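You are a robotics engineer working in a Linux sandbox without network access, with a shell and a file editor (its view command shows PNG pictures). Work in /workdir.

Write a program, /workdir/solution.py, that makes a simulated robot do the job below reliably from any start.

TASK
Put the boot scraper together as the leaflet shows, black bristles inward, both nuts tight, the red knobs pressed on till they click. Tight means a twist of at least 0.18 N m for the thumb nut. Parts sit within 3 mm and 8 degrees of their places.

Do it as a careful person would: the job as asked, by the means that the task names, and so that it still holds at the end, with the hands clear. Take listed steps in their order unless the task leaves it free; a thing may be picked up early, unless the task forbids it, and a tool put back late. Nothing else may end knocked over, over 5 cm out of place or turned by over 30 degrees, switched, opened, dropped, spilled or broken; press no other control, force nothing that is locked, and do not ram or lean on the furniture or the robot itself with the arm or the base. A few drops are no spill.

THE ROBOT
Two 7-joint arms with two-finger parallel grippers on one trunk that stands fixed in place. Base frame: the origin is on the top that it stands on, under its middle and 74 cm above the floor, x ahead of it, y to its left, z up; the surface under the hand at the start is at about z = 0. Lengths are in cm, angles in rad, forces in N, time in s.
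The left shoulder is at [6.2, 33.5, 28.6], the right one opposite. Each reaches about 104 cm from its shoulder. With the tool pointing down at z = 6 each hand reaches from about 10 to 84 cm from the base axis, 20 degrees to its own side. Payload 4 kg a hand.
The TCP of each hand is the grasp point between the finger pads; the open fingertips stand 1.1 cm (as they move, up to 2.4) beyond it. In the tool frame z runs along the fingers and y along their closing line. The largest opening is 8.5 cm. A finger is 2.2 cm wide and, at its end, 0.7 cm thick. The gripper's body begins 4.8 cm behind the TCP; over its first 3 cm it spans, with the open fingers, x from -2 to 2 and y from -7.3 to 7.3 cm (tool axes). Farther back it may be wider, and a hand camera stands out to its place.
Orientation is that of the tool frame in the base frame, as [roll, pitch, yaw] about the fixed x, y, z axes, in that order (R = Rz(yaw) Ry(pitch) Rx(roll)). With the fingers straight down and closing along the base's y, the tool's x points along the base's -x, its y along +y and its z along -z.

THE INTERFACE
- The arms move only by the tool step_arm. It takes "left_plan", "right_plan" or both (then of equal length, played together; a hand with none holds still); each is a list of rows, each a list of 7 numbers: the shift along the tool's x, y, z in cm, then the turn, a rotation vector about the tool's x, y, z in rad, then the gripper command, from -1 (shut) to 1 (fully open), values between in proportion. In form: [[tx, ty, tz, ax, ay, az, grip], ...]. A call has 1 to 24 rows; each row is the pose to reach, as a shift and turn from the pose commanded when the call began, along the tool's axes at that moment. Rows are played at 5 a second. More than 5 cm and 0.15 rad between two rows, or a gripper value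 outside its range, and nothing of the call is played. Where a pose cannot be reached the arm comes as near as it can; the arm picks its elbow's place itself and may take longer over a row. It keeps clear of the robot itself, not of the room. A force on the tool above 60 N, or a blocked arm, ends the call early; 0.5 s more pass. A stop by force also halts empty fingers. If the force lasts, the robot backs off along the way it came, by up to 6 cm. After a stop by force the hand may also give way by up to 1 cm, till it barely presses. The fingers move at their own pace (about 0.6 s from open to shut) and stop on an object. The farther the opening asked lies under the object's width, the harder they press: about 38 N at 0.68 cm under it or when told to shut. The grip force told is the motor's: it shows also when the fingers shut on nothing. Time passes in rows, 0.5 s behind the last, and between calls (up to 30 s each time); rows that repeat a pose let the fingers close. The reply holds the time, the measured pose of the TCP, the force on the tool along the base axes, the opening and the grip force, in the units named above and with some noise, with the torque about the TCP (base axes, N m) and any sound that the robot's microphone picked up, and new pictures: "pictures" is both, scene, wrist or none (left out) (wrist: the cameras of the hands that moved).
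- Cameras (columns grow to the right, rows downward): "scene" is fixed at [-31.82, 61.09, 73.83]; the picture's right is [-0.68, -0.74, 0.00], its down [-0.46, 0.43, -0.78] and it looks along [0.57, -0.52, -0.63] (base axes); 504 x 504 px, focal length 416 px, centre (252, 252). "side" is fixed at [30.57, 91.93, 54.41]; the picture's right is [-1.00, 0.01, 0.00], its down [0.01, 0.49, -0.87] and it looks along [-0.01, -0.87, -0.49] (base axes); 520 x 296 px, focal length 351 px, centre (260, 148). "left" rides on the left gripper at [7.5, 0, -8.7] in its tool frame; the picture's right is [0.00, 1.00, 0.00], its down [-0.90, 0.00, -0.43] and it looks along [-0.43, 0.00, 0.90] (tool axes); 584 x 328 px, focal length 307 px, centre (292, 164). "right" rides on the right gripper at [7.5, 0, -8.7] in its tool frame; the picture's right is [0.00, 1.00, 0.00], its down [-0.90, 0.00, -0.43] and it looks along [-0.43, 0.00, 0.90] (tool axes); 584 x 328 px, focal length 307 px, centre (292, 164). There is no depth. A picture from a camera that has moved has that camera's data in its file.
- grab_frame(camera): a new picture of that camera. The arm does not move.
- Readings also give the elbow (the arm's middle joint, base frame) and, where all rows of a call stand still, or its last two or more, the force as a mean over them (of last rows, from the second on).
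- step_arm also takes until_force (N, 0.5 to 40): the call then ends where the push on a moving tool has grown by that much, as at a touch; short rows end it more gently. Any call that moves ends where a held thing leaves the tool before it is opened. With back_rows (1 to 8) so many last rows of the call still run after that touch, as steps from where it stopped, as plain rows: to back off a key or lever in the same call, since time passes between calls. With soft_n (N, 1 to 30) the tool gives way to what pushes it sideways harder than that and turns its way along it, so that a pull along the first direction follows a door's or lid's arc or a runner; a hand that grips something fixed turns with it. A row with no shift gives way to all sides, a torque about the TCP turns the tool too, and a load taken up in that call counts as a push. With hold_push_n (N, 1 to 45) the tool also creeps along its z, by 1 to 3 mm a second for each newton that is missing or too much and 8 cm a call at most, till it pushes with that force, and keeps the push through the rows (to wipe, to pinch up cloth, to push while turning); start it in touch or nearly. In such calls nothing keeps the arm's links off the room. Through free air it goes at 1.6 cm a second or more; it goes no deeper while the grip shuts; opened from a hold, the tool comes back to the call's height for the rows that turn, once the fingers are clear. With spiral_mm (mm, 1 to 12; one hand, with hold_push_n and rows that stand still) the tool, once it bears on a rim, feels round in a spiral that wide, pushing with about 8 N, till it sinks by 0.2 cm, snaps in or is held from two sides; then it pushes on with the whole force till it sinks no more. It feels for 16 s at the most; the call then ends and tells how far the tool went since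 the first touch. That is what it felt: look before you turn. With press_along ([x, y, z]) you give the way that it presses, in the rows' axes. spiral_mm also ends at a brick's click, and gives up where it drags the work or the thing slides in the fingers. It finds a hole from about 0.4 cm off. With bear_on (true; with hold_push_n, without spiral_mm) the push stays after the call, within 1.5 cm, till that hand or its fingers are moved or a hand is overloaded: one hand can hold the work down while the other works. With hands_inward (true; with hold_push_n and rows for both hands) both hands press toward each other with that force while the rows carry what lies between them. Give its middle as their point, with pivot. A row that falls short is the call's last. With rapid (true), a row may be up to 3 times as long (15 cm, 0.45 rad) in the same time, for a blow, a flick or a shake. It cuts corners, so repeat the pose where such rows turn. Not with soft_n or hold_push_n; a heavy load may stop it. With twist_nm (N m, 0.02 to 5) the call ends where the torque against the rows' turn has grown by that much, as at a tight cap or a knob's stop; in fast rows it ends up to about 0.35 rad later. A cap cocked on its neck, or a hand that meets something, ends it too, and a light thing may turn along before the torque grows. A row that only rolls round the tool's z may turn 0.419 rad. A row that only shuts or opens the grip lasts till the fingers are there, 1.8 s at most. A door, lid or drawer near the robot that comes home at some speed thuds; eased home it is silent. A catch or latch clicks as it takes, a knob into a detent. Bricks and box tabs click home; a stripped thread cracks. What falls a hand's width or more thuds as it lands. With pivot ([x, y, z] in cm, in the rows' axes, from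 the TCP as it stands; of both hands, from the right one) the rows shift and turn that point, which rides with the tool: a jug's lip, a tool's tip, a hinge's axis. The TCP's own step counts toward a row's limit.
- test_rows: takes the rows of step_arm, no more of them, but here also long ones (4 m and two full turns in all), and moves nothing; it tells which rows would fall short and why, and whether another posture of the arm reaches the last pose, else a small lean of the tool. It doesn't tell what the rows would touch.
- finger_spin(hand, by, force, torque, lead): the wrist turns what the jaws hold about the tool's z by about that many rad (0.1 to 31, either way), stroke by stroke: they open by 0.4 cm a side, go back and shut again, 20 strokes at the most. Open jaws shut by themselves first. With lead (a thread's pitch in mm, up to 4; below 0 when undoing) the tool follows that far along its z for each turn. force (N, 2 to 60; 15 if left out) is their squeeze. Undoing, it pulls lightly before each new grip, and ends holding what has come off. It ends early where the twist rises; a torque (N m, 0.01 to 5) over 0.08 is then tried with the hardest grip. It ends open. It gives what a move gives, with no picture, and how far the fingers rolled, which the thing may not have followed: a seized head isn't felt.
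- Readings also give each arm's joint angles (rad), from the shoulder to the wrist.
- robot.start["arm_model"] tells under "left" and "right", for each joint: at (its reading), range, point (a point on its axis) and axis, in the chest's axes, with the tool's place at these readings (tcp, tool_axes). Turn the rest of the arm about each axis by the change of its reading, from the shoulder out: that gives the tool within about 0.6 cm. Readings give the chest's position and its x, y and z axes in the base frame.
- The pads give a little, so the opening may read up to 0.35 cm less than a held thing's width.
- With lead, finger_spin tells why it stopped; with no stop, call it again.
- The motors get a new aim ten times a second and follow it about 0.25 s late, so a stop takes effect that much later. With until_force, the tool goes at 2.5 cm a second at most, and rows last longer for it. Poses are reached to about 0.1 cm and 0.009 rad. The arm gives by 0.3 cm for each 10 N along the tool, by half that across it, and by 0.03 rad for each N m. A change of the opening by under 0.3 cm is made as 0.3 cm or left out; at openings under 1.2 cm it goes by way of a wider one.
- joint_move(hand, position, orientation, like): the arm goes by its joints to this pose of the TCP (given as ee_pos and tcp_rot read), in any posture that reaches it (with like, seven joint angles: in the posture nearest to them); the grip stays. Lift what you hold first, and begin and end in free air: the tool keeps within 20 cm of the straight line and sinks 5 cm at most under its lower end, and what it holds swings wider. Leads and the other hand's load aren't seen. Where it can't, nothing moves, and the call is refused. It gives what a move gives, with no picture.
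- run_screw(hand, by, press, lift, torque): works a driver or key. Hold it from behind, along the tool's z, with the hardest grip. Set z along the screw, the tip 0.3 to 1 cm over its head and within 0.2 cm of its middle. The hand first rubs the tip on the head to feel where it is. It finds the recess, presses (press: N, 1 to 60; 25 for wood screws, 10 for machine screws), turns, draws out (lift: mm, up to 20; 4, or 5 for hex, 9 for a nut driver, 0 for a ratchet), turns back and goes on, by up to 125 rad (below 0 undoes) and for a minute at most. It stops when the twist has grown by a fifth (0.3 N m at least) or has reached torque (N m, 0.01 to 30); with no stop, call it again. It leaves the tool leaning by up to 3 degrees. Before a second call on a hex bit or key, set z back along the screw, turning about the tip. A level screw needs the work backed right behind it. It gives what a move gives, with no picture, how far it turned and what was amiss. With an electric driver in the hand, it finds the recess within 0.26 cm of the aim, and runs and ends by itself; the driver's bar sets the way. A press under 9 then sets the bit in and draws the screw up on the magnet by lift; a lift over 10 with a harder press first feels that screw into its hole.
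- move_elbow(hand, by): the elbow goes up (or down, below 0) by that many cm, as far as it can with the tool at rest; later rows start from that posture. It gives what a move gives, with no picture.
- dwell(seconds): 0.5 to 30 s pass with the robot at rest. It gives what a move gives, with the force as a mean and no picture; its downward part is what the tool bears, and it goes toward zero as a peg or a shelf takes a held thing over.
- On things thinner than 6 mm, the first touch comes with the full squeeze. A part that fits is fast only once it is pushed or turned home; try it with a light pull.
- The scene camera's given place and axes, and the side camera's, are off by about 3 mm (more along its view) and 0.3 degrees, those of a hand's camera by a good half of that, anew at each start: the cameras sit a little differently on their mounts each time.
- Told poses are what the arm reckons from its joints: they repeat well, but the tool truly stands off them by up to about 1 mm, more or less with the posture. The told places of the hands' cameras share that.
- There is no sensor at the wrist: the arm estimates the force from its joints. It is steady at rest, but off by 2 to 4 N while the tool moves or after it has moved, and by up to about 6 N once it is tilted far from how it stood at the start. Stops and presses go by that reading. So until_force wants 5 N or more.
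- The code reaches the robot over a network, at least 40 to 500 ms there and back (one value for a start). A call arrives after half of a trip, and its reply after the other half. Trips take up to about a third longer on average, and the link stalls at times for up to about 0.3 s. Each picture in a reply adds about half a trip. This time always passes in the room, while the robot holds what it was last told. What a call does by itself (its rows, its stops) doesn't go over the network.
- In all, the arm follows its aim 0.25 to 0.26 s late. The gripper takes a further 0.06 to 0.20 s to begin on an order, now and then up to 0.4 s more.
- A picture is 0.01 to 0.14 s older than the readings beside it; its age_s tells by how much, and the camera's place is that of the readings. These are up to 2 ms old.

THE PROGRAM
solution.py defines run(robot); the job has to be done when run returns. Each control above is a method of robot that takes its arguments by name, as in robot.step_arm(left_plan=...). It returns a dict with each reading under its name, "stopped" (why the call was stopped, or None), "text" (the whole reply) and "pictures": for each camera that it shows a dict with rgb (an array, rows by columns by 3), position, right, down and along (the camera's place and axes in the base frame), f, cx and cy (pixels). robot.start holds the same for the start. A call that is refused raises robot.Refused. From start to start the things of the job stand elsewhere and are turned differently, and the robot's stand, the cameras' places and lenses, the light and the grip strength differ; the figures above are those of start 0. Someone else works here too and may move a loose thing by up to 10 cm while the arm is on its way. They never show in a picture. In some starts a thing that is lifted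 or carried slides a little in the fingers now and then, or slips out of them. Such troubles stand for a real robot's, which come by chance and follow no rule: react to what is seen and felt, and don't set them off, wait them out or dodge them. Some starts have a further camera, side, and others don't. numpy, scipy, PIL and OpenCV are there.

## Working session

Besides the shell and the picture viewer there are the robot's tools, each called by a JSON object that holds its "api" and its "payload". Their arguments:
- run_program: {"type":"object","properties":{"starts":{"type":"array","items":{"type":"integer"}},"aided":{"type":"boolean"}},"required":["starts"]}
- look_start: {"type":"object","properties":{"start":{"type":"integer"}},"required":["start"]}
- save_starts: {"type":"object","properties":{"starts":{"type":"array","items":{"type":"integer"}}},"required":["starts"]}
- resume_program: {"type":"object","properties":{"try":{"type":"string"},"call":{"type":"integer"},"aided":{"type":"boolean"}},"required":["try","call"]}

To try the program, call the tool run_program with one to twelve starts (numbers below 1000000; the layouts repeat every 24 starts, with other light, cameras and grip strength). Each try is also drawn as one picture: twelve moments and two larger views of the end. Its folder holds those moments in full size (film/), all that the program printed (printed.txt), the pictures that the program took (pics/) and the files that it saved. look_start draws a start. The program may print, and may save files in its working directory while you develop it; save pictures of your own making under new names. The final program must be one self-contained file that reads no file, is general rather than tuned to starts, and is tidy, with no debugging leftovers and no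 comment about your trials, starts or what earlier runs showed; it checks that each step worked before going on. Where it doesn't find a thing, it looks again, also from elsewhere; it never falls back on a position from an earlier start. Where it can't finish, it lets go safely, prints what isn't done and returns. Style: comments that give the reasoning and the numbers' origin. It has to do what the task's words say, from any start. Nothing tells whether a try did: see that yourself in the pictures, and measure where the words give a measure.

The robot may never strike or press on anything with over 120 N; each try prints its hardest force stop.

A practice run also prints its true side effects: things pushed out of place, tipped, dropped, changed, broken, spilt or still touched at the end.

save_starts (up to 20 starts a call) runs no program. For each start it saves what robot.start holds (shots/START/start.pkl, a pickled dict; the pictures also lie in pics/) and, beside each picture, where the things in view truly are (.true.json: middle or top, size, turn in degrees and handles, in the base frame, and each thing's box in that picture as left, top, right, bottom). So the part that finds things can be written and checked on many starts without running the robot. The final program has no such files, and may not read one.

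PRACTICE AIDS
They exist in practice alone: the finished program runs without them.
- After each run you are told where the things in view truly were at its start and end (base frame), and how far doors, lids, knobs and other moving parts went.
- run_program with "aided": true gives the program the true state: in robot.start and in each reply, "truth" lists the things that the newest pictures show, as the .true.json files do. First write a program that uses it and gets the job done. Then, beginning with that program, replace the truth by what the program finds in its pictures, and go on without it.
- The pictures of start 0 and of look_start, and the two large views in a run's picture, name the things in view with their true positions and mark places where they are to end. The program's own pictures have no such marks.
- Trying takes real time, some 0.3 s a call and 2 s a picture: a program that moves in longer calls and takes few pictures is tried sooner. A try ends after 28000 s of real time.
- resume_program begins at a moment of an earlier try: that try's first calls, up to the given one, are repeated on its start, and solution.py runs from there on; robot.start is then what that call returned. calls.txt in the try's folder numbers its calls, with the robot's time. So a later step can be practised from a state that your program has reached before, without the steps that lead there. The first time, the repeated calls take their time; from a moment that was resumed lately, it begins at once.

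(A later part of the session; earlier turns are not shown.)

```bash
cd /workdir && cat dev/src/40_arms.py
```

```text
# ------------------------------------------------------------------- arms
# Each arm is a shoulder, an elbow and a wrist joined by straight links. Lengths,
# ranges and the joints' senses are those of the robot's arm model.

UPPER_ARM, FOREARM, HAND = 42.08, 31.43, 30.95
JOINT_LOW = np.array([-3.054, -2.199, -3.054, 0.035, -3.054, -2.042, -3.054])
JOINT_HIGH = np.array([3.054, 2.199, 3.054, 2.531, 3.054, 2.042, 3.054])
JOINT_SENSE = {'left': np.array([-1, 1, 1, 1, 1, 1, 1]), 'right': np.array([1, 1, -1, 1, -1, 1, -1])}
SWIVELS = np.linspace(-1.2, 1.2, 13)  # the elbow's turn about the shoulder-wrist line; 0 is up
LINK_RADIUS, WRIST_RADIUS = 4.8, 5.5
ROW_SHIFT, ROW_TURN, ROWS = 4.0, 0.13, 24  # a little under the limits of step_arm


class Setback(Exception):
    """A step went wrong, and may be tried again after a new look."""


class NoWay(Setback):
    """No clear path leads there."""


class Slipped(Setback):
    """The held part has left the fingers."""


def forward(side, posture):
    """Elbow, wrist and tool pose for joint angles (one set or several)."""
    q = np.moveaxis(np.asarray(posture) * JOINT_SENSE[side], -1, 0)
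    upper = turn(Z, q[0]) @ turn(Y, q[1]) @ turn(Z, q[2])
    fore = upper @ turn(Y, q[3])
    tool = fore @ turn(Z, q[4]) @ turn(Y, q[5]) @ turn(Z, q[6] + np.pi)
    elbow = SHOULDERS[side] + UPPER_ARM * upper[..., :3, 2]
    wrist = elbow + FOREARM * fore[..., :3, 2]
    tool[..., :3, 3] = wrist + HAND * tool[..., :3, 2]
    return elbow, wrist, tool


def ball_joint(matrix):
    """Both sets of z-y-z angles that give these rotations."""
    first = np.arctan2(matrix[..., 1, 2], matrix[..., 0, 2])
    bend = np.arccos(np.clip(matrix[..., 2, 2], -1, 1))
    last = np.arctan2(matrix[..., 2, 1], -matrix[..., 2, 0])
    return (np.stack([first, bend, last], -1),
            np.stack([first - np.copysign(np.pi, first), -bend, last - np.copysign(np.pi, last)], -1))


def postures(side, tools):
    """For each tool pose, all postures that reach it and how awkward each is.

    Like all costs in planning, the awkwardness is the joint travel in rad that is
    worth avoiding it. It is infinite out of reach. Column k is the same family of
    postures for every pose, so it follows the arm along a short path.
    """
    reach = tools[:, :3, 3] - HAND * tools[:, :3, 2] - SHOULDERS[side]
    span, line = length(reach)[:, None, None], unit(reach)[:, None]
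    cosine = (span ** 2 + UPPER_ARM ** 2 - FOREARM ** 2) / (2 * span * UPPER_ARM)
    up = unit(Z - line * line[..., 2:])
    out = np.cos(SWIVELS)[:, None] * up + np.sin(SWIVELS)[:, None] * np.cross(line, up)
    upper = np.minimum(cosine, 1) * line + np.sqrt(np.maximum(1 - cosine ** 2, 0)) * out
    fore = unit(reach[:, None] - UPPER_ARM * upper)
    hinge = np.cross(out, line)
    upper_axes = np.stack([np.cross(hinge, upper), hinge, upper], -1)
    fore_axes = np.stack([np.cross(hinge, fore), hinge, fore], -1)
    wrist_axes = np.swapaxes(fore_axes, -1, -2) @ (tools[:, None, :3, :3] * [-1, -1, 1])
    bend = angle_between(upper, fore)[..., None]
    q = np.concatenate([np.concatenate([shoulder, bend, wrist], -1)
                        for shoulder in ball_joint(upper_axes) for wrist in ball_joint(wrist_axes)], 1)
    q *= JOINT_SENSE[side]
    room = np.minimum(q - JOINT_LOW, JOINT_HIGH - q)
    cost = (2 * np.tile(SWIVELS, 4) ** 2 + 12 * np.sum(np.maximum(0.45 - room, 0) ** 2, -1)
            + 0.3 * (q[..., 2] ** 2 + q[..., 4] ** 2))
    # The real links have small offsets, so stay 0.07 rad inside the ranges, and keep the elbow bent.
    return q, np.where((room.min(-1) > 0.07) & (q[..., 3] > 0.25), cost, np.inf)


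def drawn_in(side, toward, roll):
    """The posture with the upper arm upright, the forearm level and pointing toward
    a place, and the hand hanging 40 cm over the table: above all that stands there."""
    x, y, _ = toward - SHOULDERS[side]
    return np.r_[np.array([np.arctan2(y, x), 0, 0, np.pi / 2, 0, np.pi / 2]) * JOINT_SENSE[side][:6], roll]


def effort(start, end):
    """The cost of a joint move: a fixed part, and the angle of its busiest joint."""
    return 1.0 + np.abs(end - start).max(-1)


def joint_path(start, end):
    """Postures 0.04 rad apart, which is 3 cm at the tool at the most."""
    return np.linspace(start, end, 3 + int(np.abs(end - start).max() / 0.04))


def along_line(start, end, count):
    """So many poses, evenly from one pose to another, both included."""
    part = np.linspace(0, 1, count)
    poses = start @ turn(rotation_vector(inverse(start) @ end), part)
    poses[:, :3, 3] = start[:3, 3] + part[:, None] * (end - start)[:3, 3]
    return poses


class Arm:
    """One arm: its last readings, its clearances and its moves."""

    def __init__(self, body, side):
        self.body, self.side = body, side
        self.opening = OPEN   # as commanded; `gap` is as measured
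        self.part = None      # the part that it holds,
        self.hold = None      # the tool's pose in that part's frame,
        self.first_hold = None  # the same as it was taken, or after it last slid,
        self.width = None     # and the gap that was read as the fingers shut on it
        self.mount = np.eye(4)  # the hand camera's true place, seen from its told place
        self.rest = None      # the posture in which it waits for the other arm
        self.read(body.robot.start)

    def read(self, reply):
        self.tool = shift(*reply[self.side + '_ee_pos'])
        self.tool[:3, :3] = Rotation.from_euler('xyz', reply[self.side + '_tcp_rot']).as_matrix()
        self.posture = np.array(reply[self.side + '_joint angles'], float)
        self.force = np.array(reply[self.side + '_ft_force'], float)
        self.gap = float(np.clip(reply[self.side + '_finger_gap'], 0, OPEN))

    @property
    def other(self):
        return next(arm for arm in self.body.arms if arm is not self)

    @property
    def is_resting(self):
        (elbow, wrist, tool), (rest_elbow, rest_wrist, rest_tool) = (forward(self.side, q) for q in (self.posture, self.rest))
        return length([elbow - rest_elbow, wrist - rest_wrist, (tool - rest_tool)[:3, 3]]).max() < 4

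    def reluctance(self, place):
        """The cost of using this arm there: it may be far off, and the other must make way."""
        return 0.12 * length(place - SHOULDERS[self.side]) + (0 if self.other.is_resting else 3)

    def shape(self, posture=None):
        """The arm as an obstacle, as it stands or in another posture."""
        elbow, wrist, tool = forward(self.side, self.posture if posture is None else posture)
        if posture is None:
            tool = self.tool
        joints = [SHOULDERS[self.side], elbow, wrist, apply(tool, -26 * Z)]
        links = [rod(ROBOT, WRIST_RADIUS, a - 4 * unit(b - a), b + 4 * unit(b - a))
                 for a, b in zip(joints, joints[1:])]
        return union(links) + (fingers(self.gap) + WRIST_BODY).at(tool)

    def tool_path(self, path):
        """The tool's poses along a path; where it starts here, the model's error is faded out."""
        tools = forward(self.side, path)[2]
        if np.array_equal(path[0], self.posture):
            tools[:, :3, 3] += np.linspace(1, 0, len(path))[:, None] * (self.tool - tools[0])[:3, 3]
        return tools

    def link_clearance(self, path, obstacles):
        """The least gap between the links and the obstacles, in these postures."""
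        elbow, wrist, _ = forward(self.side, path)
        # The first 15 cm of the upper arm are left out: they touch the arm's own column.
        points = ([SHOULDERS[self.side] + t * (elbow - SHOULDERS[self.side]) for t in spaced(0.4, 1, 0.1)]
                  + [elbow + t * (wrist - elbow) for t in spaced(0.15, 1, 0.13)])
        radii = np.r_[np.full(len(points) - 1, LINK_RADIUS), WRIST_RADIUS]
        return obstacles.clearance(np.stack(points, -2), radii)

    def clearance(self, path, obstacles):
        """The least gap of links, gripper and load along a path of postures."""
        points, radii = gripper_balls(round(self.gap, 1))
        if self.part:
            load = apply(inverse(self.hold), self.part.kind.points[::2])
            points, radii = np.r_[points, load], np.r_[radii, np.zeros(len(load))]
        tools = self.tool_path(path)
        gaps = [obstacles.clearance(apply(tools[i:i + 4], points), radii) for i in range(0, len(tools), 4)]
        return min(self.link_clearance(path, obstacles), *gaps)

    def route(self, goal, obstacles, refused):
        """The quickest clear chain of joint moves to a posture, or None.

        Besides going straight, the arm may rise before it sets off, come down from
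        above, or draw itself in as at rest and swing round.
        """
        nodes = [self.posture, goal]
        for end in nodes[:2]:
            above = np.array([shift(0, 0, rise) for rise in (5, 12, 22, 32)]) @ self.tool_path(end[None])
            for options, costs in zip(*postures(self.side, above)):
                costs = costs + 3 * effort(end, options)
                if np.isfinite(costs.min()):
                    nodes.append(options[costs.argmin()])
            nodes.append(drawn_in(self.side, forward(self.side, end)[1], end[6]))
        # An end may lie nearer to things than the 1.5 cm kept elsewhere.
        margins = [min(1.5, self.clearance(end[None], obstacles) - 0.2) for end in nodes[:2]]
        margins += [1.5] * (len(nodes) - 2)

        def is_clear(i, j):
            path = joint_path(nodes[i], nodes[j])
            return (not any(np.abs(path - middle).max(1).min() < 0.15 for middle in refused)
                    and self.clearance(path, obstacles) >= min(margins[i], margins[j]))

        queue, reached = [(0.0, [0])], set()
        while queue:
            cost, chain = heapq.heappop(queue)
            last = chain[-1]
            if last in reached or (last != 0 and not is_clear(chain[-2], last)):
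                continue
            if last == 1:
                return [step for i, j in zip(chain, chain[1:]) for step in self.legs(nodes[i], nodes[j])]
            reached.add(last)
            for i in set(range(len(nodes))) - reached:
                heapq.heappush(queue, (cost + effort(nodes[last], nodes[i]), chain + [i]))
        return None

    def legs(self, start, end):
        """A joint move, halved till joint_move takes it as it is: it won't stray
        20 cm from the straight line, nor sink 5 cm under its ends."""
        places = forward(self.side, joint_path(start, end))[2][:, :3, 3]
        stray = length(places[:, None] - np.linspace(places[0], places[-1], 20)).min(1).max()
        if stray < 15 and places[:, 2].min() > places[[0, -1], 2].min() - 3:
            return [end]
        return self.legs(start, (start + end) / 2) + self.legs((start + end) / 2, end)

    def travel(self, posture, obstacles):
        """Goes to a posture through free air."""
        refused = []
        while len(refused) < 4:
            chain = self.route(posture, obstacles, refused)
            if chain is None:
                break
            try:
                for step in chain:
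                    tool = forward(self.side, step)[2]
                    reply = self.body.call(
                        'joint_move', hand=self.side, position=tool[:3, 3].tolist(), like=step.tolist(),
                        orientation=Rotation.from_matrix(tool[:3, :3]).as_euler('xyz').tolist())
                    self.check_load()
                    if reply['stopped']:
                        raise Setback('the arm was stopped on its way: ' + reply['stopped'])
                return
            except self.body.robot.Refused:
                refused.append((self.posture + step) / 2)
        raise NoWay('no clear way for the %s arm' % self.side)

    def check_load(self):
        if self.part:
            self.part.pose = self.tool @ inverse(self.hold)
            if self.gap < max(self.width - 1.0, self.width / 3):
                raise Slipped('a %s slipped from the fingers' % self.part.kind.name)

    def rows(self, poses, openings=None):
        """Rows of step_arm for these tool poses."""
        steps = inverse(self.tool) @ np.array(poses)
        grips = np.broadcast_to(self.opening if openings is None else openings, len(steps))
        return np.c_[steps[:, :3, 3], rotation_vector(steps), grips / OPEN * 2 - 1].tolist()

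    def play(self, rows, **options):
        """One call of step_arm; tells why it stopped, if it did."""
        reply = self.body.call('step_arm', **{self.side + '_plan': rows}, **options)
        self.check_load()
        return reply['stopped']

    def line_to(self, goal, step=ROW_SHIFT, turning=ROW_TURN):
        rows = max(length((goal - self.tool)[:3, 3]) / step,
                   length(rotation_vector(inverse(self.tool) @ goal)) / turning)
        return along_line(self.tool, goal, int(rows) + 2)[1:]

    def slide(self, goal, step=ROW_SHIFT, **options):
        """Goes straight to a tool pose; tells why it stopped, if it did."""
        while True:
            poses = self.line_to(goal, step)
            stopped = self.play(self.rows(poses[:ROWS]), **options)
            if stopped or len(poses) <= ROWS:
                return stopped
            if length((poses[ROWS - 1] - self.tool)[:3, 3]) > 2:
                raise Setback('the %s arm fell short' % self.side)

    def can_slide(self, *goals):
        reply = self.body.robot.test_rows(**{self.side + '_plan': self.rows(goals)})
        return 'fall short' not in reply['text']

    def open_to(self, opening):
        self.opening = float(np.clip(opening, 0, OPEN))
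        self.play(self.rows([self.tool] * 2))


class Body:
    """The robot: both arms, kept up to date with every reply."""

    def __init__(self, robot):
        self.robot = robot
        self.reply = robot.start
        self.arms = [Arm(self, side) for side in SHOULDERS]

    def call(self, name, **arguments):
        self.reply = getattr(self.robot, name)(**arguments)
        for arm in self.arms:
            arm.read(self.reply)
        return self.reply
```

```bash
cd /workdir && cat dev/src/50_vision.py dev/src/60_parts.py
```

```text
# --------------------------------------------------------------- pictures
# A pixel's colour is taken as (log r/g, log g/b, mean log), so that the camera's
# cast and exposure are an offset, which the table and the board in view reveal.
# Each paint is a mix of a few looks (lit, shaded, glaring), measured in pictures:
# share, mean colour, spread.
LOOKS = {
    TABLE: [(.8, (.01, .00, 4.95), (.03, .03, .25)), (.2, (.02, .02, 4.40), (.05, .06, .35))],
    PLANK: [(.75, (.17, .30, 5.05), (.035, .05, .2)), (.2, (.18, .33, 4.55), (.045, .07, .35)),
            (.05, (.08, .27, 5.30), (.07, .06, .15))],
    WOOD: [(.45, (.20, .33, 5.00), (.05, .07, .22)), (.5, (.30, .48, 4.30), (.06, .09, .35)),
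           (.05, (.08, .28, 5.30), (.07, .07, .15))],
    GREEN: [(.6, (-.30, .26, 4.40), (.10, .08, .28)), (.2, (-.12, .12, 4.95), (.07, .06, .25)),
            (.2, (-.20, .40, 3.80), (.18, .10, .35))],
    RED: [(.5, (1.0, .17, 4.45), (.14, .10, .25)), (.25, (.90, .25, 3.95), (.15, .14, .22)),
          (.25, (.62, .10, 4.85), (.17, .10, .25))],
    BRASS: [(.45, (.27, 1.0, 4.55), (.06, .14, .40)), (.2, (.35, 1.12, 4.10), (.10, .26, .35)),
            (.1, (.20, .66, 4.60), (.04, .10, .30)), (.15, (.08, .72, 5.35), (.10, .22, .20)),
            (.1, (.00, .06, 5.52), (.04, .10, .12))],
    STEEL: [(.7, (.01, .01, 5.20), (.04, .04, .35)), (.25, (.12, .18, 4.55), (.08, .12, .25)),
            (.05, (-.10, .15, 4.40), (.10, .10, .35))],
    BLACK: [(.7, (.04, .03, 3.50), (.06, .07, .42)), (.3, (.14, .22, 3.70), (.07, .12, .40))],
    BROWN: [(.85, (.44, .36, 3.50), (.11, .11, .35)), (.15, (.27, .25, 3.80), (.09, .12, .35))],
    HOLE: [(.6, (.30, .55, 3.40), (.12, .25, .50)), (.4, (1.25, .15, 3.25), (.22, .08, .33))],
    OTHER: [(.5, (.05, .08, 4.80), (.08, .12, .50)), (.5, (.20, .30, 4.20), (.40, .40, .80))],
    ROBOT: [(.6, (.04, .05, 3.60), (.07, .10, .45)), (.4, (.03, .03, 4.90), (.05, .07, .35))],
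}
COLOUR_LOW, COLOUR_STEP, COLOUR_CELLS = np.array([-0.8, -0.4, 2.3]), np.array([0.025, 0.025, 0.1]), (88, 88, 36)
SURE = 3.0  # the most that one pixel may count, as a log likelihood ratio


@functools.lru_cache(None)
def colour_table():
    """The log likelihood of each paint (rows) for each cell of colour space."""
    axes = [low + step * np.arange(n) for low, step, n in zip(COLOUR_LOW, COLOUR_STEP, COLOUR_CELLS)]
    table = np.full((len(PAINTS),) + COLOUR_CELLS, 0.05)  # any paint may look like anything, rarely
    for paint, looks in LOOKS.items():
        for share, means, spreads in looks:
            bells = [np.exp(-0.5 * ((x - m) / s) ** 2) / (2.507 * s) for x, m, s in zip(axes, means, spreads)]
            table[paint] += share * np.einsum('i,j,k->ijk', *bells)
    return np.log(table).reshape(len(PAINTS), -1).astype(np.float32)


def camera_mount(picture):
    """Where a hand's camera truly sits, seen from its told place.

    The open pads are in view at a known place. The side of each is a light strip
    between dark faces; the camera is where the strips' edges show the most contrast.
    """
    inner, outer, rear = 4.42, 4.97, -2.61
    edges = [((PAD_HALF, s * y, z), s * inward * Y) for s in SIGNS
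             for y, inward in ((inner, 1), (outer, -1)) for z in np.linspace(rear + 0.2, 0.2, 12)]
    edges += [((PAD_HALF, s * y, rear), Z) for s in SIGNS for y in np.linspace(inner + 0.12, outer - 0.12, 8)]
    points, inward = map(np.array, zip(*edges))
    points = apply(inverse(CAMERA), np.r_[points + 0.03 * inward, points - 0.03 * inward])
    tone = cv2.GaussianBlur(np.log(np.asarray(picture['rgb'], np.float32).mean(-1) + 10), (0, 0), 0.8)
    best = np.zeros(3)
    for step, n in ((0.06, 12), (0.015, 5)):
        places = best + step * np.mgrid[-n:n + 1, -n:n + 1, -n:n + 1].reshape(3, -1).T
        local = points - places[:, None]
        pixels = picture['f'] * local[..., :2] / local[..., 2:] + (picture['cx'] - 0.5, picture['cy'] - 0.5)
        light, dark = np.split(cv2.remap(tone, pixels.astype(np.float32), None, cv2.INTER_LINEAR), 2, 1)
        best = places[np.clip(light - dark, -0.3, 0.3).mean(1).argmax()]
    return shift(*best)


class View:
    """A picture with its camera, and with the depths and paints that the model expects in it."""

    def __init__(self, picture, surroundings, mount=np.eye(4)):
        self.told = shift(*picture['position'])
        self.told[:3, :3] = Rotation.from_matrix(
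            np.column_stack([picture['right'], picture['down'], picture['along']])).as_matrix()
        self.pose = self.told @ mount
        self.focal, self.centre = picture['f'], np.array([picture['cx'], picture['cy']], float)
        rgb = np.asarray(picture['rgb'], np.float32) + 10  # 10 is about the noise in the dark
        self.size = np.array(rgb.shape[1::-1])
        self.tone = cv2.GaussianBlur(np.sqrt(rgb), (0, 0), 0.6)
        shape = tuple(self.size[::-1] // 2)
        self.backdrop = self.draw(surroundings, (np.full(shape, np.inf), np.full(shape, OTHER)))
        # The robot's outline is only roughly known, so 4 px round it count as hidden.
        depth, paint = self.backdrop
        robot = ndimage.minimum_filter(np.where(paint == ROBOT, depth, np.inf), 5)
        paint[robot < depth], depth[robot < depth] = ROBOT, robot[robot < depth]

        red, green, blue = np.moveaxis(np.log(cv2.GaussianBlur(rgb, (0, 0), 0.8)), -1, 0)
        colours = np.stack([red - green, green - blue, (red + green + blue) / 3], -1)
        self.cells = self.colour_cells(colours - self.colour_cast(colours[1::2, 1::2]))

    def colour_cast(self, colours):
        """The picture's colour offset, from the pixels that should be table or board and look it."""
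        offsets = np.concatenate([colours[self.backdrop[1] == paint] - LOOKS[paint][0][1]
                                  for paint in (TABLE, PLANK)])
        offsets = offsets[np.all(np.abs(offsets) < (0.15, 0.15, 0.7), 1)]
        return np.median(offsets, 0) if len(offsets) > 500 else np.zeros(3)

    @staticmethod
    def colour_cells(colours):
        index = np.moveaxis(np.rint((colours - COLOUR_LOW) / COLOUR_STEP).astype(int), -1, 0)
        return np.ravel_multi_index(tuple(index), COLOUR_CELLS, mode='clip').astype(np.int32)

    @property
    def eye(self):
        return self.pose[:3, 3]

    def project(self, points):
        """Pixel (column, row) and depth of points."""
        local = (points - self.eye) @ self.pose[:3, :3]
        depth = np.maximum(local[..., 2], 1e-3)
        return self.centre + self.focal * local[..., :2] / depth[..., None], depth

    def rays(self, pixels):
        """Rays through pixels, so long that each advances the depth by one."""
        return (pixels - self.centre) / self.focal @ self.pose[:3, :2].T + self.pose[:3, 2]

    def shows(self, pixels, border=2):
        return np.all((pixels > border) & (pixels < self.size - border), -1)

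    def faces(self, place):
        """Whether a thing at this place would be in the picture, at least in part."""
        return self.shows(self.project(place)[0], -20)

    def read(self, image, pixels):
        """Nearest values of a map of the picture, at any resolution."""
        size = np.array(image.shape[1::-1])
        index = np.clip(pixels * size / self.size, 0, size - 1).astype(int)
        return image[index[..., 1], index[..., 0]]

    def window(self, corners):
        """The picture's pixel box (low, high) that holds these corners' hull."""
        pixels, depth = self.project(corners.reshape(-1, 3))
        if depth.max() < 1:
            return np.zeros(2), np.zeros(2)
        return np.clip(pixels.min(0), 0, self.size), np.clip(pixels.max(0), 0, self.size)

    def draw(self, shape, onto):
        """Half-size maps of depth and paint, with a shape drawn into them."""
        depth, paint = onto[0].copy(), onto[1].copy()
        for k, corners in enumerate(shape.corners()):
            low, high = self.window(corners)
            (left, top), (right, bottom) = (low / 2).astype(int), np.ceil(high / 2).astype(int)
            area = np.s_[top:bottom, left:right]
            if depth[area].size:
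                pixels = 2.0 * np.moveaxis(np.mgrid[area][::-1], 0, -1) + 1
                enter = shape[k:k + 1].spans(self.eye, self.rays(pixels.reshape(-1, 2)))[0]
                enter = enter.reshape(pixels.shape[:2])
                nearer = (enter > 0) & (enter < depth[area])
                depth[area][nearer], paint[area][nearer] = enter[nearer], shape.paints[k]
        return depth, paint

    def odds(self, paint, rival, pixels):
        """How much better one paint explains these pixels than another does."""
        cells = self.read(self.cells, pixels)
        return np.clip(colour_table()[paint, cells] - colour_table()[rival, cells], -SURE, SURE)


class Sight:
    """A view together with everything known in it but the thing that is looked for."""

    def __init__(self, view, others=Shape()):
        self.view = view
        self.depth, self.paint = view.draw(others, view.backdrop)

    def unhidden(self, pixels, depth):
        """Whether these points should show. Things touch what they lie on, hence the 0.7 cm."""
        slack = np.where(self.view.read(self.paint, pixels) == ROBOT, 0.0, 0.7)
        return self.view.shows(pixels) & (depth < self.view.read(self.depth, pixels) + slack)

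    def odds(self, paint, pixels):
        """The odds for a paint against the one that is expected there."""
        return self.view.odds(paint, self.view.read(self.paint, pixels), pixels)

    def key_odds(self, paint, pixels):
        """The same, but also against the paints of all other parts."""
        rivals = {WOOD, RED, BRASS, BLACK, BROWN} - {paint}
        return np.min([self.odds(paint, pixels)] + [self.view.odds(paint, r, pixels) + 0.5 for r in rivals], 0)

    def cover(self, shape):
        """Pixels in which a shape would show, its paint in each, and the area that each stands for."""
        low, high = self.view.window(shape.corners())
        step = max(1.0, np.sqrt(np.prod(high - low) / 4000))
        pixels = np.stack(np.meshgrid(*(np.arange(int(a) + 0.5, b, step) for a, b in zip(low, high))), -1)
        pixels = pixels.reshape(-1, 2)
        depth, paint = shape.cast(self.view.eye, self.view.rays(pixels))
        seen = self.unhidden(pixels, depth) & np.isfinite(depth)
        return pixels[seen], paint[seen], step ** 2


class Outline:
    """A shape's edges, to be matched to pictures. Smooth solids show only against other paints."""

    def __init__(self, shape, step, smooth=()):
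        self.shape, self.step, self.smooth = shape, step, smooth
        self.samples = shape.edges(step)
        low, high = shape.bounds()
        self.middle = (low.min(0) + high.max(0)) / 2
        self.radius = length(high.max(0) - self.middle)

    def expected(self, pose, sight):
        """The edge samples that should show, as points, pixels, normals, lengths in px,
        and the paints before and beyond each."""
        view, shape = sight.view, self.shape.at(pose)
        flanks = self.shape.flanks(apply(inverse(pose), view.eye), self.step)
        points, directions, sizes, solids = map(np.concatenate, zip(self.samples, flanks))
        points = apply(pose, points)
        pixels, depth = view.project(points)
        tangents = view.project(points + (directions * sizes[:, None]) @ pose[:3, :3].T)[0] - pixels
        keep = sight.unhidden(pixels, depth) & (length(tangents) > 0.5)
        keep[keep] = shape.cast(view.eye, view.rays(pixels[keep]))[0] > depth[keep] - 0.06
        points, pixels, tangents = points[keep], pixels[keep], tangents[keep]
        normals = unit(tangents[:, ::-1] * (1, -1))
        beside = np.concatenate([pixels - 1.2 * normals, pixels + 1.2 * normals])
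        depth, paints = shape.cast(view.eye, view.rays(beside))
        paints = np.where(np.isfinite(depth), paints, view.read(sight.paint, beside)).reshape(2, -1)
        keep = (paints[0] != paints[1]) | ~np.isin(solids[keep], self.smooth)
        return points[keep], pixels[keep], normals[keep], length(tangents[keep]), paints[:, keep]

    def measure(self, pose, sight, reach):
        """Looks for each edge sample within a reach (cm) across itself.

        The edge is where the tone steps most and the two paints part best. Returned:
        the points, how their pixels move across the edge per cm, the offsets found (px),
        how distinct each is (0 to 1), the lengths (px) and the expected scatter (px).
        """
        view = sight.view
        points, pixels, normals, sizes, paints = self.expected(pose, sight)
        if not len(points):
            return points, points, sizes, sizes, sizes, sizes
        depth = view.project(points)[1]
        scale = view.focal / depth
        width = np.clip(reach * scale, 1.5, 22)[:, None]
        steps = np.arange(-np.ceil(width.max()) - 1.5, np.ceil(width.max()) + 2, 0.5)
        lines = pixels[:, None] + steps[:, None] * normals[:, None]
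        aside = normals[:, None, ::-1] * (1, -1) * np.clip(sizes / 3, 0.5, 2)[:, None, None]
        tone, odds = 0, 0
        for line in (lines - aside, lines, lines + aside):
            tone += cv2.remap(view.tone, (line - 0.5).astype(np.float32), None, cv2.INTER_LINEAR,
                              borderMode=cv2.BORDER_REPLICATE) / 3
            odds += view.odds(paints[0, :, None], paints[1, :, None], line) / 3
        slope = length(tone[:, 2:] - tone[:, :-2])
        parting = (np.cumsum(odds, 1) - odds / 2)[:, 1:-1] / (2 * SURE)
        steps = steps[1:-1]
        merit = 0.7 * parting + 2.0 * np.sqrt(slope) - 1.5 * (steps / width) ** 2
        merit[np.abs(steps) > width] = -np.inf
        # The steepest place within a pixel of the best one, to a fraction by a parabola.
        rows, best = np.arange(len(points)), merit.argmax(1)
        best = np.where(np.abs(steps - steps[best, None]) <= 1, slope, -1).argmax(1).clip(1, len(steps) - 2)
        before, peak, after = (slope[rows, best + i] for i in (-1, 0, 1))
        offsets = steps[best] + np.clip(0.25 * (after - before) / np.maximum(2 * peak - before - after, 1e-3),
                                        -0.25, 0.25)
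        distinct = np.clip((peak - 0.12) / 0.5, 0, 1) * (np.abs(offsets) < width[:, 0] + 0.6)
        # Bristles are ragged by 1.2 mm; other edges are as true as their bevels.
        ragged = np.isin(paints, (BLACK, BROWN)).any(0)
        scatter = 0.45 + np.where(ragged, 0.12, 0.012) * scale
        across = normals @ view.pose[:3, :2].T
        along = np.sum(normals * (pixels - view.centre), 1)[:, None] / view.focal * view.pose[:3, 2]
        return points, (across - along) * scale[:, None], offsets, distinct, sizes, scatter

    def fit(self, pose, sights, reaches, prior=None):
        """Moves the pose onto the edges seen, searching less widely each round.

        A prior is (pose, information matrix of a twist about the shape's middle).
        """
        for reach in reaches:
            centre = apply(pose, self.middle)
            found = [self.measure(pose, sight, reach) for sight in sights]
            points, gains, offsets, distinct, sizes, scatter = map(np.concatenate, zip(*found))
            slopes = np.c_[gains, np.cross(points - centre, gains)]
            # Neighbouring pixels err alike, so 6 px of edge count as one reading.
            weights = distinct * np.minimum(sizes / 6, 1) / scatter ** 2
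            tolerance = 1.5 * scatter + 0.3 * reach * length(gains)
            damping = np.diag(np.repeat([1, self.radius ** 2], 3)) / reach ** 2
            pull, information = np.zeros(6), np.zeros((6, 6))
            if prior is not None:
                information = prior[1]
                pull = information @ twist_between(pose, prior[0], centre)
            twist = np.zeros(6)
            for _ in range(4):
                robust = weights / (1 + ((offsets - slopes @ twist) / tolerance) ** 2) ** 2
                twist = np.linalg.solve(slopes.T * robust @ slopes + damping + information,
                                        slopes.T * robust @ offsets + pull)
            pose = twisted(pose, twist, centre)
        return pose

    def support(self, pose, sight):
        """The length (px) of the edges that should show, and of those that do, in their place."""
        _, _, offsets, distinct, sizes, scatter = self.measure(pose, sight, 0.3)
        return sizes.sum(), np.sum(sizes * distinct * np.exp(-0.5 * (offsets / (1.5 * scatter)) ** 2))


def belief(pose, shifts, turns, axes=np.eye(3)):
    """A prior for Outline.fit, from standard deviations along and about three axes."""
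    information = np.zeros((6, 6))
    information[:3, :3] = axes / np.square(shifts) @ axes.T
    information[3:, 3:] = axes / np.square(turns) @ axes.T
    return pose, information


# ------------------------------------------------------------------ parts

def spread_axes():
    """26 attitudes whose z axes cover the sphere, at most 28 degrees from any direction."""
    return [frame(z, X, (0, 0, 0)) for z in itertools.product((-1, 0, 1), repeat=3) if any(z)]


def mean_over(image, weights):
    """The weighted mean of each cell's surroundings."""
    return cv2.filter2D(image.astype(np.float32), -1, weights / np.abs(weights).sum(), borderType=cv2.BORDER_CONSTANT)


class Kind:
    """What is known of one kind of part, in its own frame."""

    def __init__(self, name, shape, key, count, twins, is_round=False, smooth=()):
        self.name, self.shape, self.count, self.is_round = name, shape, count, is_round
        self.key = shape[key:key + 1]  # the solid whose paint tells the part from all else
        self.paint = shape.paints[key]
        self.twins = np.array(twins)   # the turns that leave it as it is
        self.outline = Outline(shape, 0.25 if is_round else 0.5, smooth)
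        self.points = shape[shape.paints != HOLE].surface(0.6)
        rolls = [turn(Z, end) @ turn(X, roll) for end in circle(3 - len(twins)) for roll in circle(4)]
        self.attitudes = spread_axes() if is_round else rolls

    def middle(self, pose):
        return apply(pose, self.outline.middle)

    def nearest_twin(self, pose, other):
        """Of the poses that look like this one, the one that is turned most like another."""
        if self.is_round:
            return frame(pose[:3, 2], other[:3, 0], pose[:3, 3])
        twins = pose @ self.twins
        return twins[length(rotation_vector(inverse(other) @ twins)).argmin()]

    def apart(self, pose, other):
        """The distance and the angle between two poses of the part."""
        pose = self.nearest_twin(pose, other)
        return length(self.middle(pose) - self.middle(other)), length(rotation_vector(inverse(other) @ pose))

    def evidence(self, pose, sight):
        """How much better a picture is explained with the part there than without.

        Colours count per 25 px of area and edges per 3 px of length. Of the edges
        that should show, a third are matched by chance. Holes count once more, against
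        the paint round them: they are small, but they tell which way up a part is.
        """
        pixels, paint, area = sight.cover(self.shape.at(pose))
        expected, found = self.outline.support(pose, sight)
        holes = sight.view.odds(HOLE, self.shape.paints[0], pixels[paint == HOLE]).clip(-0.5)
        return (sight.odds(paint, pixels).sum() + 3 * holes.sum()) * area / 25 + (found - expected / 3) / 3

    def key_odds(self, pose, sight):
        """The odds for the key paint, per pixel that should have it."""
        pixels, paint, _ = sight.cover(self.shape.at(pose))
        return sight.key_odds(self.paint, pixels[paint == self.paint])

    def shows(self, pose, sights):
        """Whether the part is there, going by the share of its edges that show and by its
        key paint. Small parts, with their knurls and glare, show fewer edges."""
        expected, found = np.sum([self.outline.support(pose, sight) for sight in sights], 0)
        odds = np.concatenate([self.key_odds(pose, sight) for sight in sights])
        return len(odds) > 40 and found / (expected + 20) + odds.mean() / 10 > (0.5 if self.is_round else 0.7)

    def is_gone(self, pose, sight):
        """Whether a picture that should show the key paint well shows next to none of it."""
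        odds = self.key_odds(pose, sight)
        return len(odds) > 200 and np.percentile(odds, 85) < -1

    def rested(self, pose, supports):
        """The pose raised or lowered by the gap between the part and what is next to it."""
        return shift(0, 0, -supports.clearance(apply(pose, self.points))) @ pose

    def fit(self, pose, sights, supports, reaches, tilt=0.5):
        """Fits a part at rest, which touches its support and tilts by about so much more."""
        for reach in reaches:
            prior = belief(self.rested(pose, supports), (3, 3, 0.03 + reach / 8), (tilt, tilt, 0.5))
            pose = self.outline.fit(pose, sights, [reach], prior)
        return pose

    def identify(self, seed, sights, supports):
        """The pose near a seed that the pictures bear out best, and its lead in evidence
        over the best pose that lies another way up."""
        def ranked(poses):
            return sorted(((sum(self.evidence(p, s) for s in sights), p) for p in poses), key=lambda r: -r[0])

        supports = supports.near(seed[:3, 3], 14)
        guesses = [self.rested(self.rested(seed @ attitude @ shift(*-self.key.poses[0, :3, 3]), supports), supports)
                   for attitude in self.attitudes]
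        if self.is_round:
            results = ranked(self.fit(pose, sights, supports, (0.8, 0.5, 0.3)) for pose in guesses)
            guesses = []
            for _, pose in results:
                if all(self.apart(pose, other)[1] > 0.3 for other in guesses):
                    guesses.append(pose)
            results = ranked(self.fit(pose, sights, supports, (0.4, 0.3, 0.2, 0.15)) for pose in guesses[:5])
        else:
            # Held level, the fit can't be led astray by bristles. Then it is freed, from
            # there and from the tilts of a part that hangs over the board's edge.
            results = ranked(self.fit(pose, sights, supports, (1.5, 1.0, 0.6, 0.4), 0.001) for pose in guesses)
            results += ranked([self.fit(results[0][1], sights, supports, (0.3, 0.2, 0.15))])
            for tilt in (0.2, 0.12):
                best = max(results, key=lambda result: result[0])[1]
                tilted = [twisted(best, np.r_[0, 0, 0, apply(turn(Z, a), best[:3, 0]) * tilt], self.middle(best))
                          for a in circle(4)]
                results += ranked(self.fit(self.rested(pose, supports), sights, supports,
                                           (4 * tilt, 0.4, 0.3, 0.2, 0.15)) for pose in tilted)
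        evidence, best = max(results, key=lambda result: result[0])
        rivals = [e for e, pose in results if self.apart(pose, best)[1] > 0.6]
        return best, evidence - max(rivals + [0])

    def seeds(self, sights, ground, grid):
        """Places and headings at which the key paint shows, the likeliest first.

        The grid is a block of points (height, x, y), GRID_STEP apart along x and y.
        """
        points, total, seen = grid.reshape(-1, 3), 0, 0
        for sight in sights:
            pixels, depth = sight.view.project(points)
            shows = sight.unhidden(pixels, depth)
            total += shows * np.maximum(sight.key_odds(self.paint, pixels), -1.5)
            seen += shows
        odds = (total / (seen + 0.3)).reshape(grid.shape[:3])
        headings = circle(1 if self.is_round else 36)[:18]
        cells = GRID_STEP * np.moveaxis(np.mgrid[-13:14, -13:14], 0, -1)
        merit = []
        for heading in headings:
            inside = self.key.halves[0, :2] - 0.3 - np.abs(cells @ turn(Z, heading)[:2, :2])
            kernel, border = np.clip(inside / GRID_STEP + 0.2, 0, 1).prod(-1), np.abs(inside.min(-1) + 2.5) < 0.8
            # A part's paint ends at its border, unlike that of the floor or of a shadow.
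            merit.append([mean_over(layer, kernel) - np.maximum(mean_over(layer, border), 0) for layer in odds])
        merit = np.array(merit)
        while merit.max() > 0.1:
            heading, *cell = np.unravel_index(merit.argmax(), merit.shape)
            seed = shift(*grid[tuple(cell)]) @ turn(Z, headings[heading])
            seed[:3, :3] = ground[:3, :3] @ seed[:3, :3]
            yield seed
            near = np.abs(apply(inverse(seed), grid[0].reshape(-1, 3))[:, :2]) < self.key.halves[0, :2] + 1.2
            merit[:, :, near.all(1).reshape(grid.shape[1:3])] = 0


GRID_STEP = 0.8
SAME, HALF_Z, HALF_Y = np.eye(4), turn(Z, np.pi), turn(Y, np.pi)
SOLE = Kind('sole brush', SOLE_SHAPE, 2, 3, [SAME, HALF_Z], smooth=[2])
BAR = Kind('clamp bar', BAR_SHAPE, 0, 2, [SAME])
NUT = Kind('thumb nut', NUT_SHAPE, 0, 2, [SAME], is_round=True)
SIDE = Kind('side brush', SIDE_SHAPE, 1, 4, [SAME, HALF_Y], smooth=[1])
KNOB = Kind('red knob', KNOB_SHAPE, 0, 2, [SAME], is_round=True, smooth=[1])
KINDS = SOLE, SIDE, BAR, KNOB, NUT
```

```bash
cd /workdir && cat dev/src/70_scene.py
```

```text
# ------------------------------------------------------------------ scene

DEBUG=None
NEAR_BOARD, ALL_ROUND = ((-26, 23), (-51, 44)), ((-36, 30), (-60, 56))  # x and y spans to search
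BASE_OUTLINE, BOARD_OUTLINE = Outline(BASE, 0.6), Outline(BASE + BOARD[:1], 1.5)


def upright_belief(pose, sideways, height):
    """The prior for the scraper's base, which stands flat on the table."""
    return belief(pose, (sideways, sideways, height), (0.003, 0.003, sideways / 15))


def levelled(pose):
    """The pose set flat on the table, which is the plane z = 0 that the robot stands on."""
    return frame(Z, pose[:3, 0], (pose[0, 3], pose[1, 3], 0))


def find_base(views):
    """The scraper's frame from these views, or None."""
    sights = [Sight(view) for view in views]
    grid = np.moveaxis(np.mgrid[0:100, -80:80, PLATE_TOP:PLATE_TOP + 0.5], 0, -1)[:, :, 0]
    green = 0
    for sight in sights:
        pixels, depth = sight.view.project(grid)
        odds = np.minimum(sight.view.odds(GREEN, OTHER, pixels), sight.view.odds(GREEN, ROBOT, pixels))
        green += np.clip(odds, -1, 1) * sight.unhidden(pixels, depth)
    # The plate is a green rectangle with a 4 cm border that isn't green.
    cells, results = np.moveaxis(np.mgrid[-23:24, -23:24], 0, -1), []
    for heading in circle(72)[:36]:
        out = (np.abs(cells @ turn(Z, heading)[:2, :2]) - (PLATE_X, PLATE_Y)).max(-1)
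        merit = mean_over(green, np.select([out < 0, out < 4], [1.0, -0.5]))
        x, y, _ = grid.reshape(-1, 3)[merit.argmax()]
        results.append((merit.max(), shift(x, y, 0) @ turn(Z, heading)))
    base = max(results, key=lambda result: result[0])[1]
    base = BOARD_OUTLINE.fit(base, sights, (3, 2, 1.5, 1, 0.7), upright_belief(base, 4, 0.05))
    odds = np.concatenate([sight.odds(GREEN, sight.cover(BASE[:1].at(base))[0]) for sight in sights])
    if len(odds) < 300 or odds.mean() < 0:
        return None

    def leaflet_shows(pose):
        """The base looks the same both ways round. The leaflet is bright and full of
        print, and neither it nor the wall can be where the robot is."""
        if STATION.at(pose).clearance((MAST + COLUMNS).poses[:, :3, 3]) < 2:
            return -np.inf
        face, total = pose @ LEAFLET.poses[0], 0
        for sight in sights:
            grey = sight.view.tone.mean(-1)
            detail = cv2.GaussianBlur(np.abs(grey - cv2.GaussianBlur(grey, (0, 0), 2)), (0, 0), 1)
            paper = (detail > 0.25) & (cv2.dilate(grey, np.ones((5, 5))) > np.percentile(grey, 75))
            pixels, depth = sight.view.project(apply(face, np.mgrid[-13:14, -19:20, 1.5:2].reshape(3, -1).T))
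            shows = sight.unhidden(pixels, depth) & ((sight.view.eye - face[:3, 3]) @ face[:3, 2] > 0)
            total += np.sum((sight.view.read(paper, pixels) - 0.35) * shows)
        return total

    return levelled(max(base, base @ HALF_Z, key=leaflet_shows))


class Part:
    def __init__(self, kind, pose):
        self.kind, self.pose = kind, pose
        self.seat = None     # once the part is on one
        self.is_home = False  # a nut once it is tight, a knob once it has clicked
        self.failures = []   # arm and tool pose of what has gone wrong with it

    @property
    def shape(self):
        return self.kind.shape.at(self.pose)

    @property
    def middle(self):
        return self.kind.middle(self.pose)


class Scene:
    """Where everything is, and the looking that keeps this true."""

    def __init__(self, body):
        self.body, self.parts = body, []
        for arm in body.arms:
            arm.mount = camera_mount(body.robot.start['pictures'][arm.side])
        self.base = self.first_sight_of_base()
        for arm in body.arms:
            arm.rest = self.rest_posture(arm)

    def first_sight_of_base(self):
        """From the fixed cameras; if the arms hide it, they rise and the hands' cameras help."""
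        pictures = dict(self.body.robot.start['pictures'])
        for _ in range(3):
            around = MAST + COLUMNS + union(arm.shape() for arm in self.body.arms) + box(TABLE, 70, 60, (-4, 0))
            base = find_base([View(picture, around) for picture in pictures.values()])
            if base is not None:
                return base
            for arm in self.body.arms:
                arm.slide(shift(-5, 0, 10) @ arm.tool)
            pictures = {name: self.body.robot.grab_frame(camera=name)['pictures'][name] for name in pictures}
        raise Setback("the scraper's base wasn't found")

    def rest_posture(self, arm):
        """The hand hangs 40 cm over the table, as far to its own side as the wall allows."""
        for bearing in np.arange(60, -61, -10) * DEG * np.sign(SHOULDERS[arm.side][1]):
            tool = shift(*SHOULDERS[arm.side][:2], 40) @ turn(Z, bearing) @ shift(32, 0, 0) @ turn(X, np.pi)
            options, costs = postures(arm.side, tool[None])
            posture = options[0, costs[0].argmin()]
            if arm.clearance(posture[None], self.fixtures()) >= 3:
                return posture
        return arm.posture

    def fixtures(self):
        return (TABLE_TOP + BOARD + STATION).at(self.base) + MAST + COLUMNS

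    def things(self, but=None):
        return BASE.at(self.base) + union(part.shape for part in self.parts if part is not but)

    def supports(self, but=None):
        return (TABLE_TOP + BOARD).at(self.base) + self.things(but)

    def obstacles(self, arm, but=None):
        """All that this arm must keep clear of, with the other arm at rest."""
        return self.fixtures() + self.things(but) + arm.other.shape(arm.other.rest)

    def loose(self, kind):
        return [part for part in self.parts if part.kind is kind and part.seat is None]

    def missing(self, kind):
        return kind.count - sum(part.kind is kind for part in self.parts)

    def park(self, arm):
        if not arm.is_resting:
            arm.travel(arm.rest, self.fixtures() + self.things() + arm.other.shape())

    def go(self, arm, posture, but=None):
        self.park(arm.other)
        arm.travel(posture, self.obstacles(arm, but))

    def view(self, arm):
        """A new picture from this hand."""
        picture = self.body.robot.grab_frame(camera=arm.side)['pictures'][arm.side]
        return View(picture, self.fixtures() + arm.shape() + arm.other.shape(), arm.mount)

    def look_at(self, target, distance, slant, earlier=(), but=None):
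        """Takes a picture of a place, from about this slant and away from the earlier eyes."""
        outward = np.array([Z] + [apply(turn(Z, bearing) @ turn(Y, tilt * DEG), Z)
                                  for tilt in (15, 30, 45) for bearing in circle(12)])
        # The target is put 6 degrees above the picture's middle, well clear of the fingers.
        cameras = np.array([frame(-out, X, target + distance * out) @ turn(Z, circle(12)) for out in outward])
        tools = cameras.reshape(-1, 4, 4) @ turn(X, -6 * DEG) @ inverse(CAMERA)
        around = np.r_[[target], target + 1.5 * apply(turn(Z, circle(6)), X)]
        blockers = self.fixtures() + self.things(but)
        hidden = [np.mean(blockers.cast(eye, around - eye)[0] < 0.9) for eye in target + distance * outward]
        wish = 4 * np.abs(angle_between(outward, Z) - slant) + 15 * np.array(hidden)
        for view in earlier:
            wish += 12 * np.maximum(0.75 - angle_between(outward, view.eye - target), 0)
        wish = np.repeat(wish, 12) + 6 * np.maximum(angle_between(tools[:, :3, 2], -Z) - 0.5, 0)
        choices = []
        for arm in self.body.arms:
            options, costs = postures(arm.side, tools)
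            costs = costs + effort(arm.posture, options) + wish[:, None] + arm.reluctance(target)
            choices += [(c.min(), arm, q[c.argmin()]) for q, c in zip(options, costs) if np.isfinite(c.min())]
        obstacles = {arm: self.obstacles(arm) for arm in self.body.arms}
        clear = ((arm, posture) for _, arm, posture in sorted(choices, key=lambda choice: choice[0])
                 if arm.clearance(posture[None], obstacles[arm]) >= 2.5)
        for arm, posture in itertools.islice(clear, 6):
            try:
                self.go(arm, posture)
                return self.view(arm)
            except NoWay:
                continue
        raise NoWay('no place to look from')

    def sights(self, views, place, but=None):
        """The views that show a place, with all that is known in them but one part."""
        others = self.things(but)
        return [Sight(view, others) for view in views if view.faces(place)]

    def base_in(self, views, but=None):
        """The scraper's frame as these views show it. From close by, this makes up for the arm's
        own error in that posture, which is up to a millimetre."""
        others = self.things(but)[len(BASE):] + (but.shape if but else Shape())
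        prior = belief(self.base, (0.12, 0.12, 0.05), (0.002, 0.002, 0.004))
        return BASE_OUTLINE.fit(self.base, [Sight(view, others) for view in views], (0.4, 0.25, 0.15), prior)

    def survey(self):
        """Finds all loose parts anew: along the board first, then round it till none is missing."""
        self.parts = [part for part in self.parts if part.seat is not None]
        rounds = [[(-4, y, 0.1) for y in (36, 18, 0, -20, -40)],
                  [(-20, -44, 0.4), (8, -30, 0.5), (-20, -20, 0.4)],
                  [(-20, 10, 0.4), (8, 24, 0.5), (-18, 36, 0.4)],
                  [(0, 0, 0.6), (-8, -30, 0.7), (-8, 28, 0.7)]]
        views = []
        for places in rounds:
            for x, y, slant in places:
                with contextlib.suppress(NoWay):
                    views.append(self.look_at(apply(self.base, (x, y, 2)), 42, slant))
            self.parts = [part for part in self.parts if part.seat is not None]
            others = self.things()[len(BASE):]
            self.base = levelled(BASE_OUTLINE.fit(self.base, [Sight(view, others) for view in views],
                                                  (1.2, 0.8, 0.5, 0.3, 0.2), upright_belief(self.base, 2, 0.05)))
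            self.find_parts(views, NEAR_BOARD if places is rounds[0] else ALL_ROUND)
            if not any(self.missing(kind) for kind in KINDS):
                return

    def search(self, kind, views, area, ruled_out, but=None):
        """The pose and lead of the likeliest part of a kind in an area, given as x and y
        spans in the scraper's frame, or None. Seeds that came to nothing are noted."""
        heights, xs, ys = np.mgrid[1:9:1.5, slice(*area[0], GRID_STEP), slice(*area[1], GRID_STEP)]
        grid, others = apply(self.base, np.stack([xs, ys, heights], -1)), self.things(but)
        sights = [Sight(view, others) for view in views]
        for seed in itertools.islice(kind.seeds(sights, self.base, grid), 10):
            showing = [sight for sight in sights if sight.view.faces(seed[:3, 3])]
            if showing and not any(np.allclose(seed, other) for other in ruled_out):
                pose, lead = kind.identify(seed, showing, self.supports(but))
                is_apart = (self.fixtures() + others).clearance(apply(pose, kind.points)) > -0.9
                if is_apart and kind.shows(pose, showing):
                    return pose, lead
                ruled_out.append(seed)
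        return None

    def find_parts(self, views, area):
        """Adds the missing parts that these views show."""
        for kind in KINDS:
            ruled_out = []
            while self.missing(kind) and (found := self.search(kind, views, area, ruled_out)):
                self.parts.append(Part(kind, found[0]))

    def refresh(self, views, but=None):
        """Fits the loose parts again in these views, and tells whether all are still there."""
        for part in self.parts:
            sights = self.sights(views, part.middle, part) if part.seat is None and part is not but else []
            if any(part.kind.is_gone(part.pose, sight) for sight in sights):
                return False
            if sights:
                prior = belief(part.pose, (0.2, 0.2, 0.03), (0.01, 0.01, 0.04))
                pose = part.kind.outline.fit(part.pose, sights, (0.4, 0.25), prior)
                if part.kind.shows(pose, sights):
                    part.pose = pose
        return True

    def examine(self, part):
        """Looks at a part closely, from two or more sides, till it is clear how it lies."""
        kind, views, found = part.kind, [], None
        x, y, _ = apply(inverse(self.base), part.middle)
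        reach = kind.outline.radius + 4
        while len(views) < 5 and not (found and found[1] > 15):
            views.append(self.look_at(part.middle, 21 if kind.is_round else 25, 0.5, views, part))
            if len(views) > 1:
                found = self.search(kind, views, ((x - reach, x + reach), (y - reach, y + reach)), [], part)
                part.pose = found[0] if found else part.pose
                if any(kind.is_gone(part.pose, sight) for sight in self.sights(views, part.middle, part)):
                    raise Setback("a %s isn't where it was" % kind.name)
        if not found or not self.refresh(views, part):
            raise Setback('something has been moved')
```

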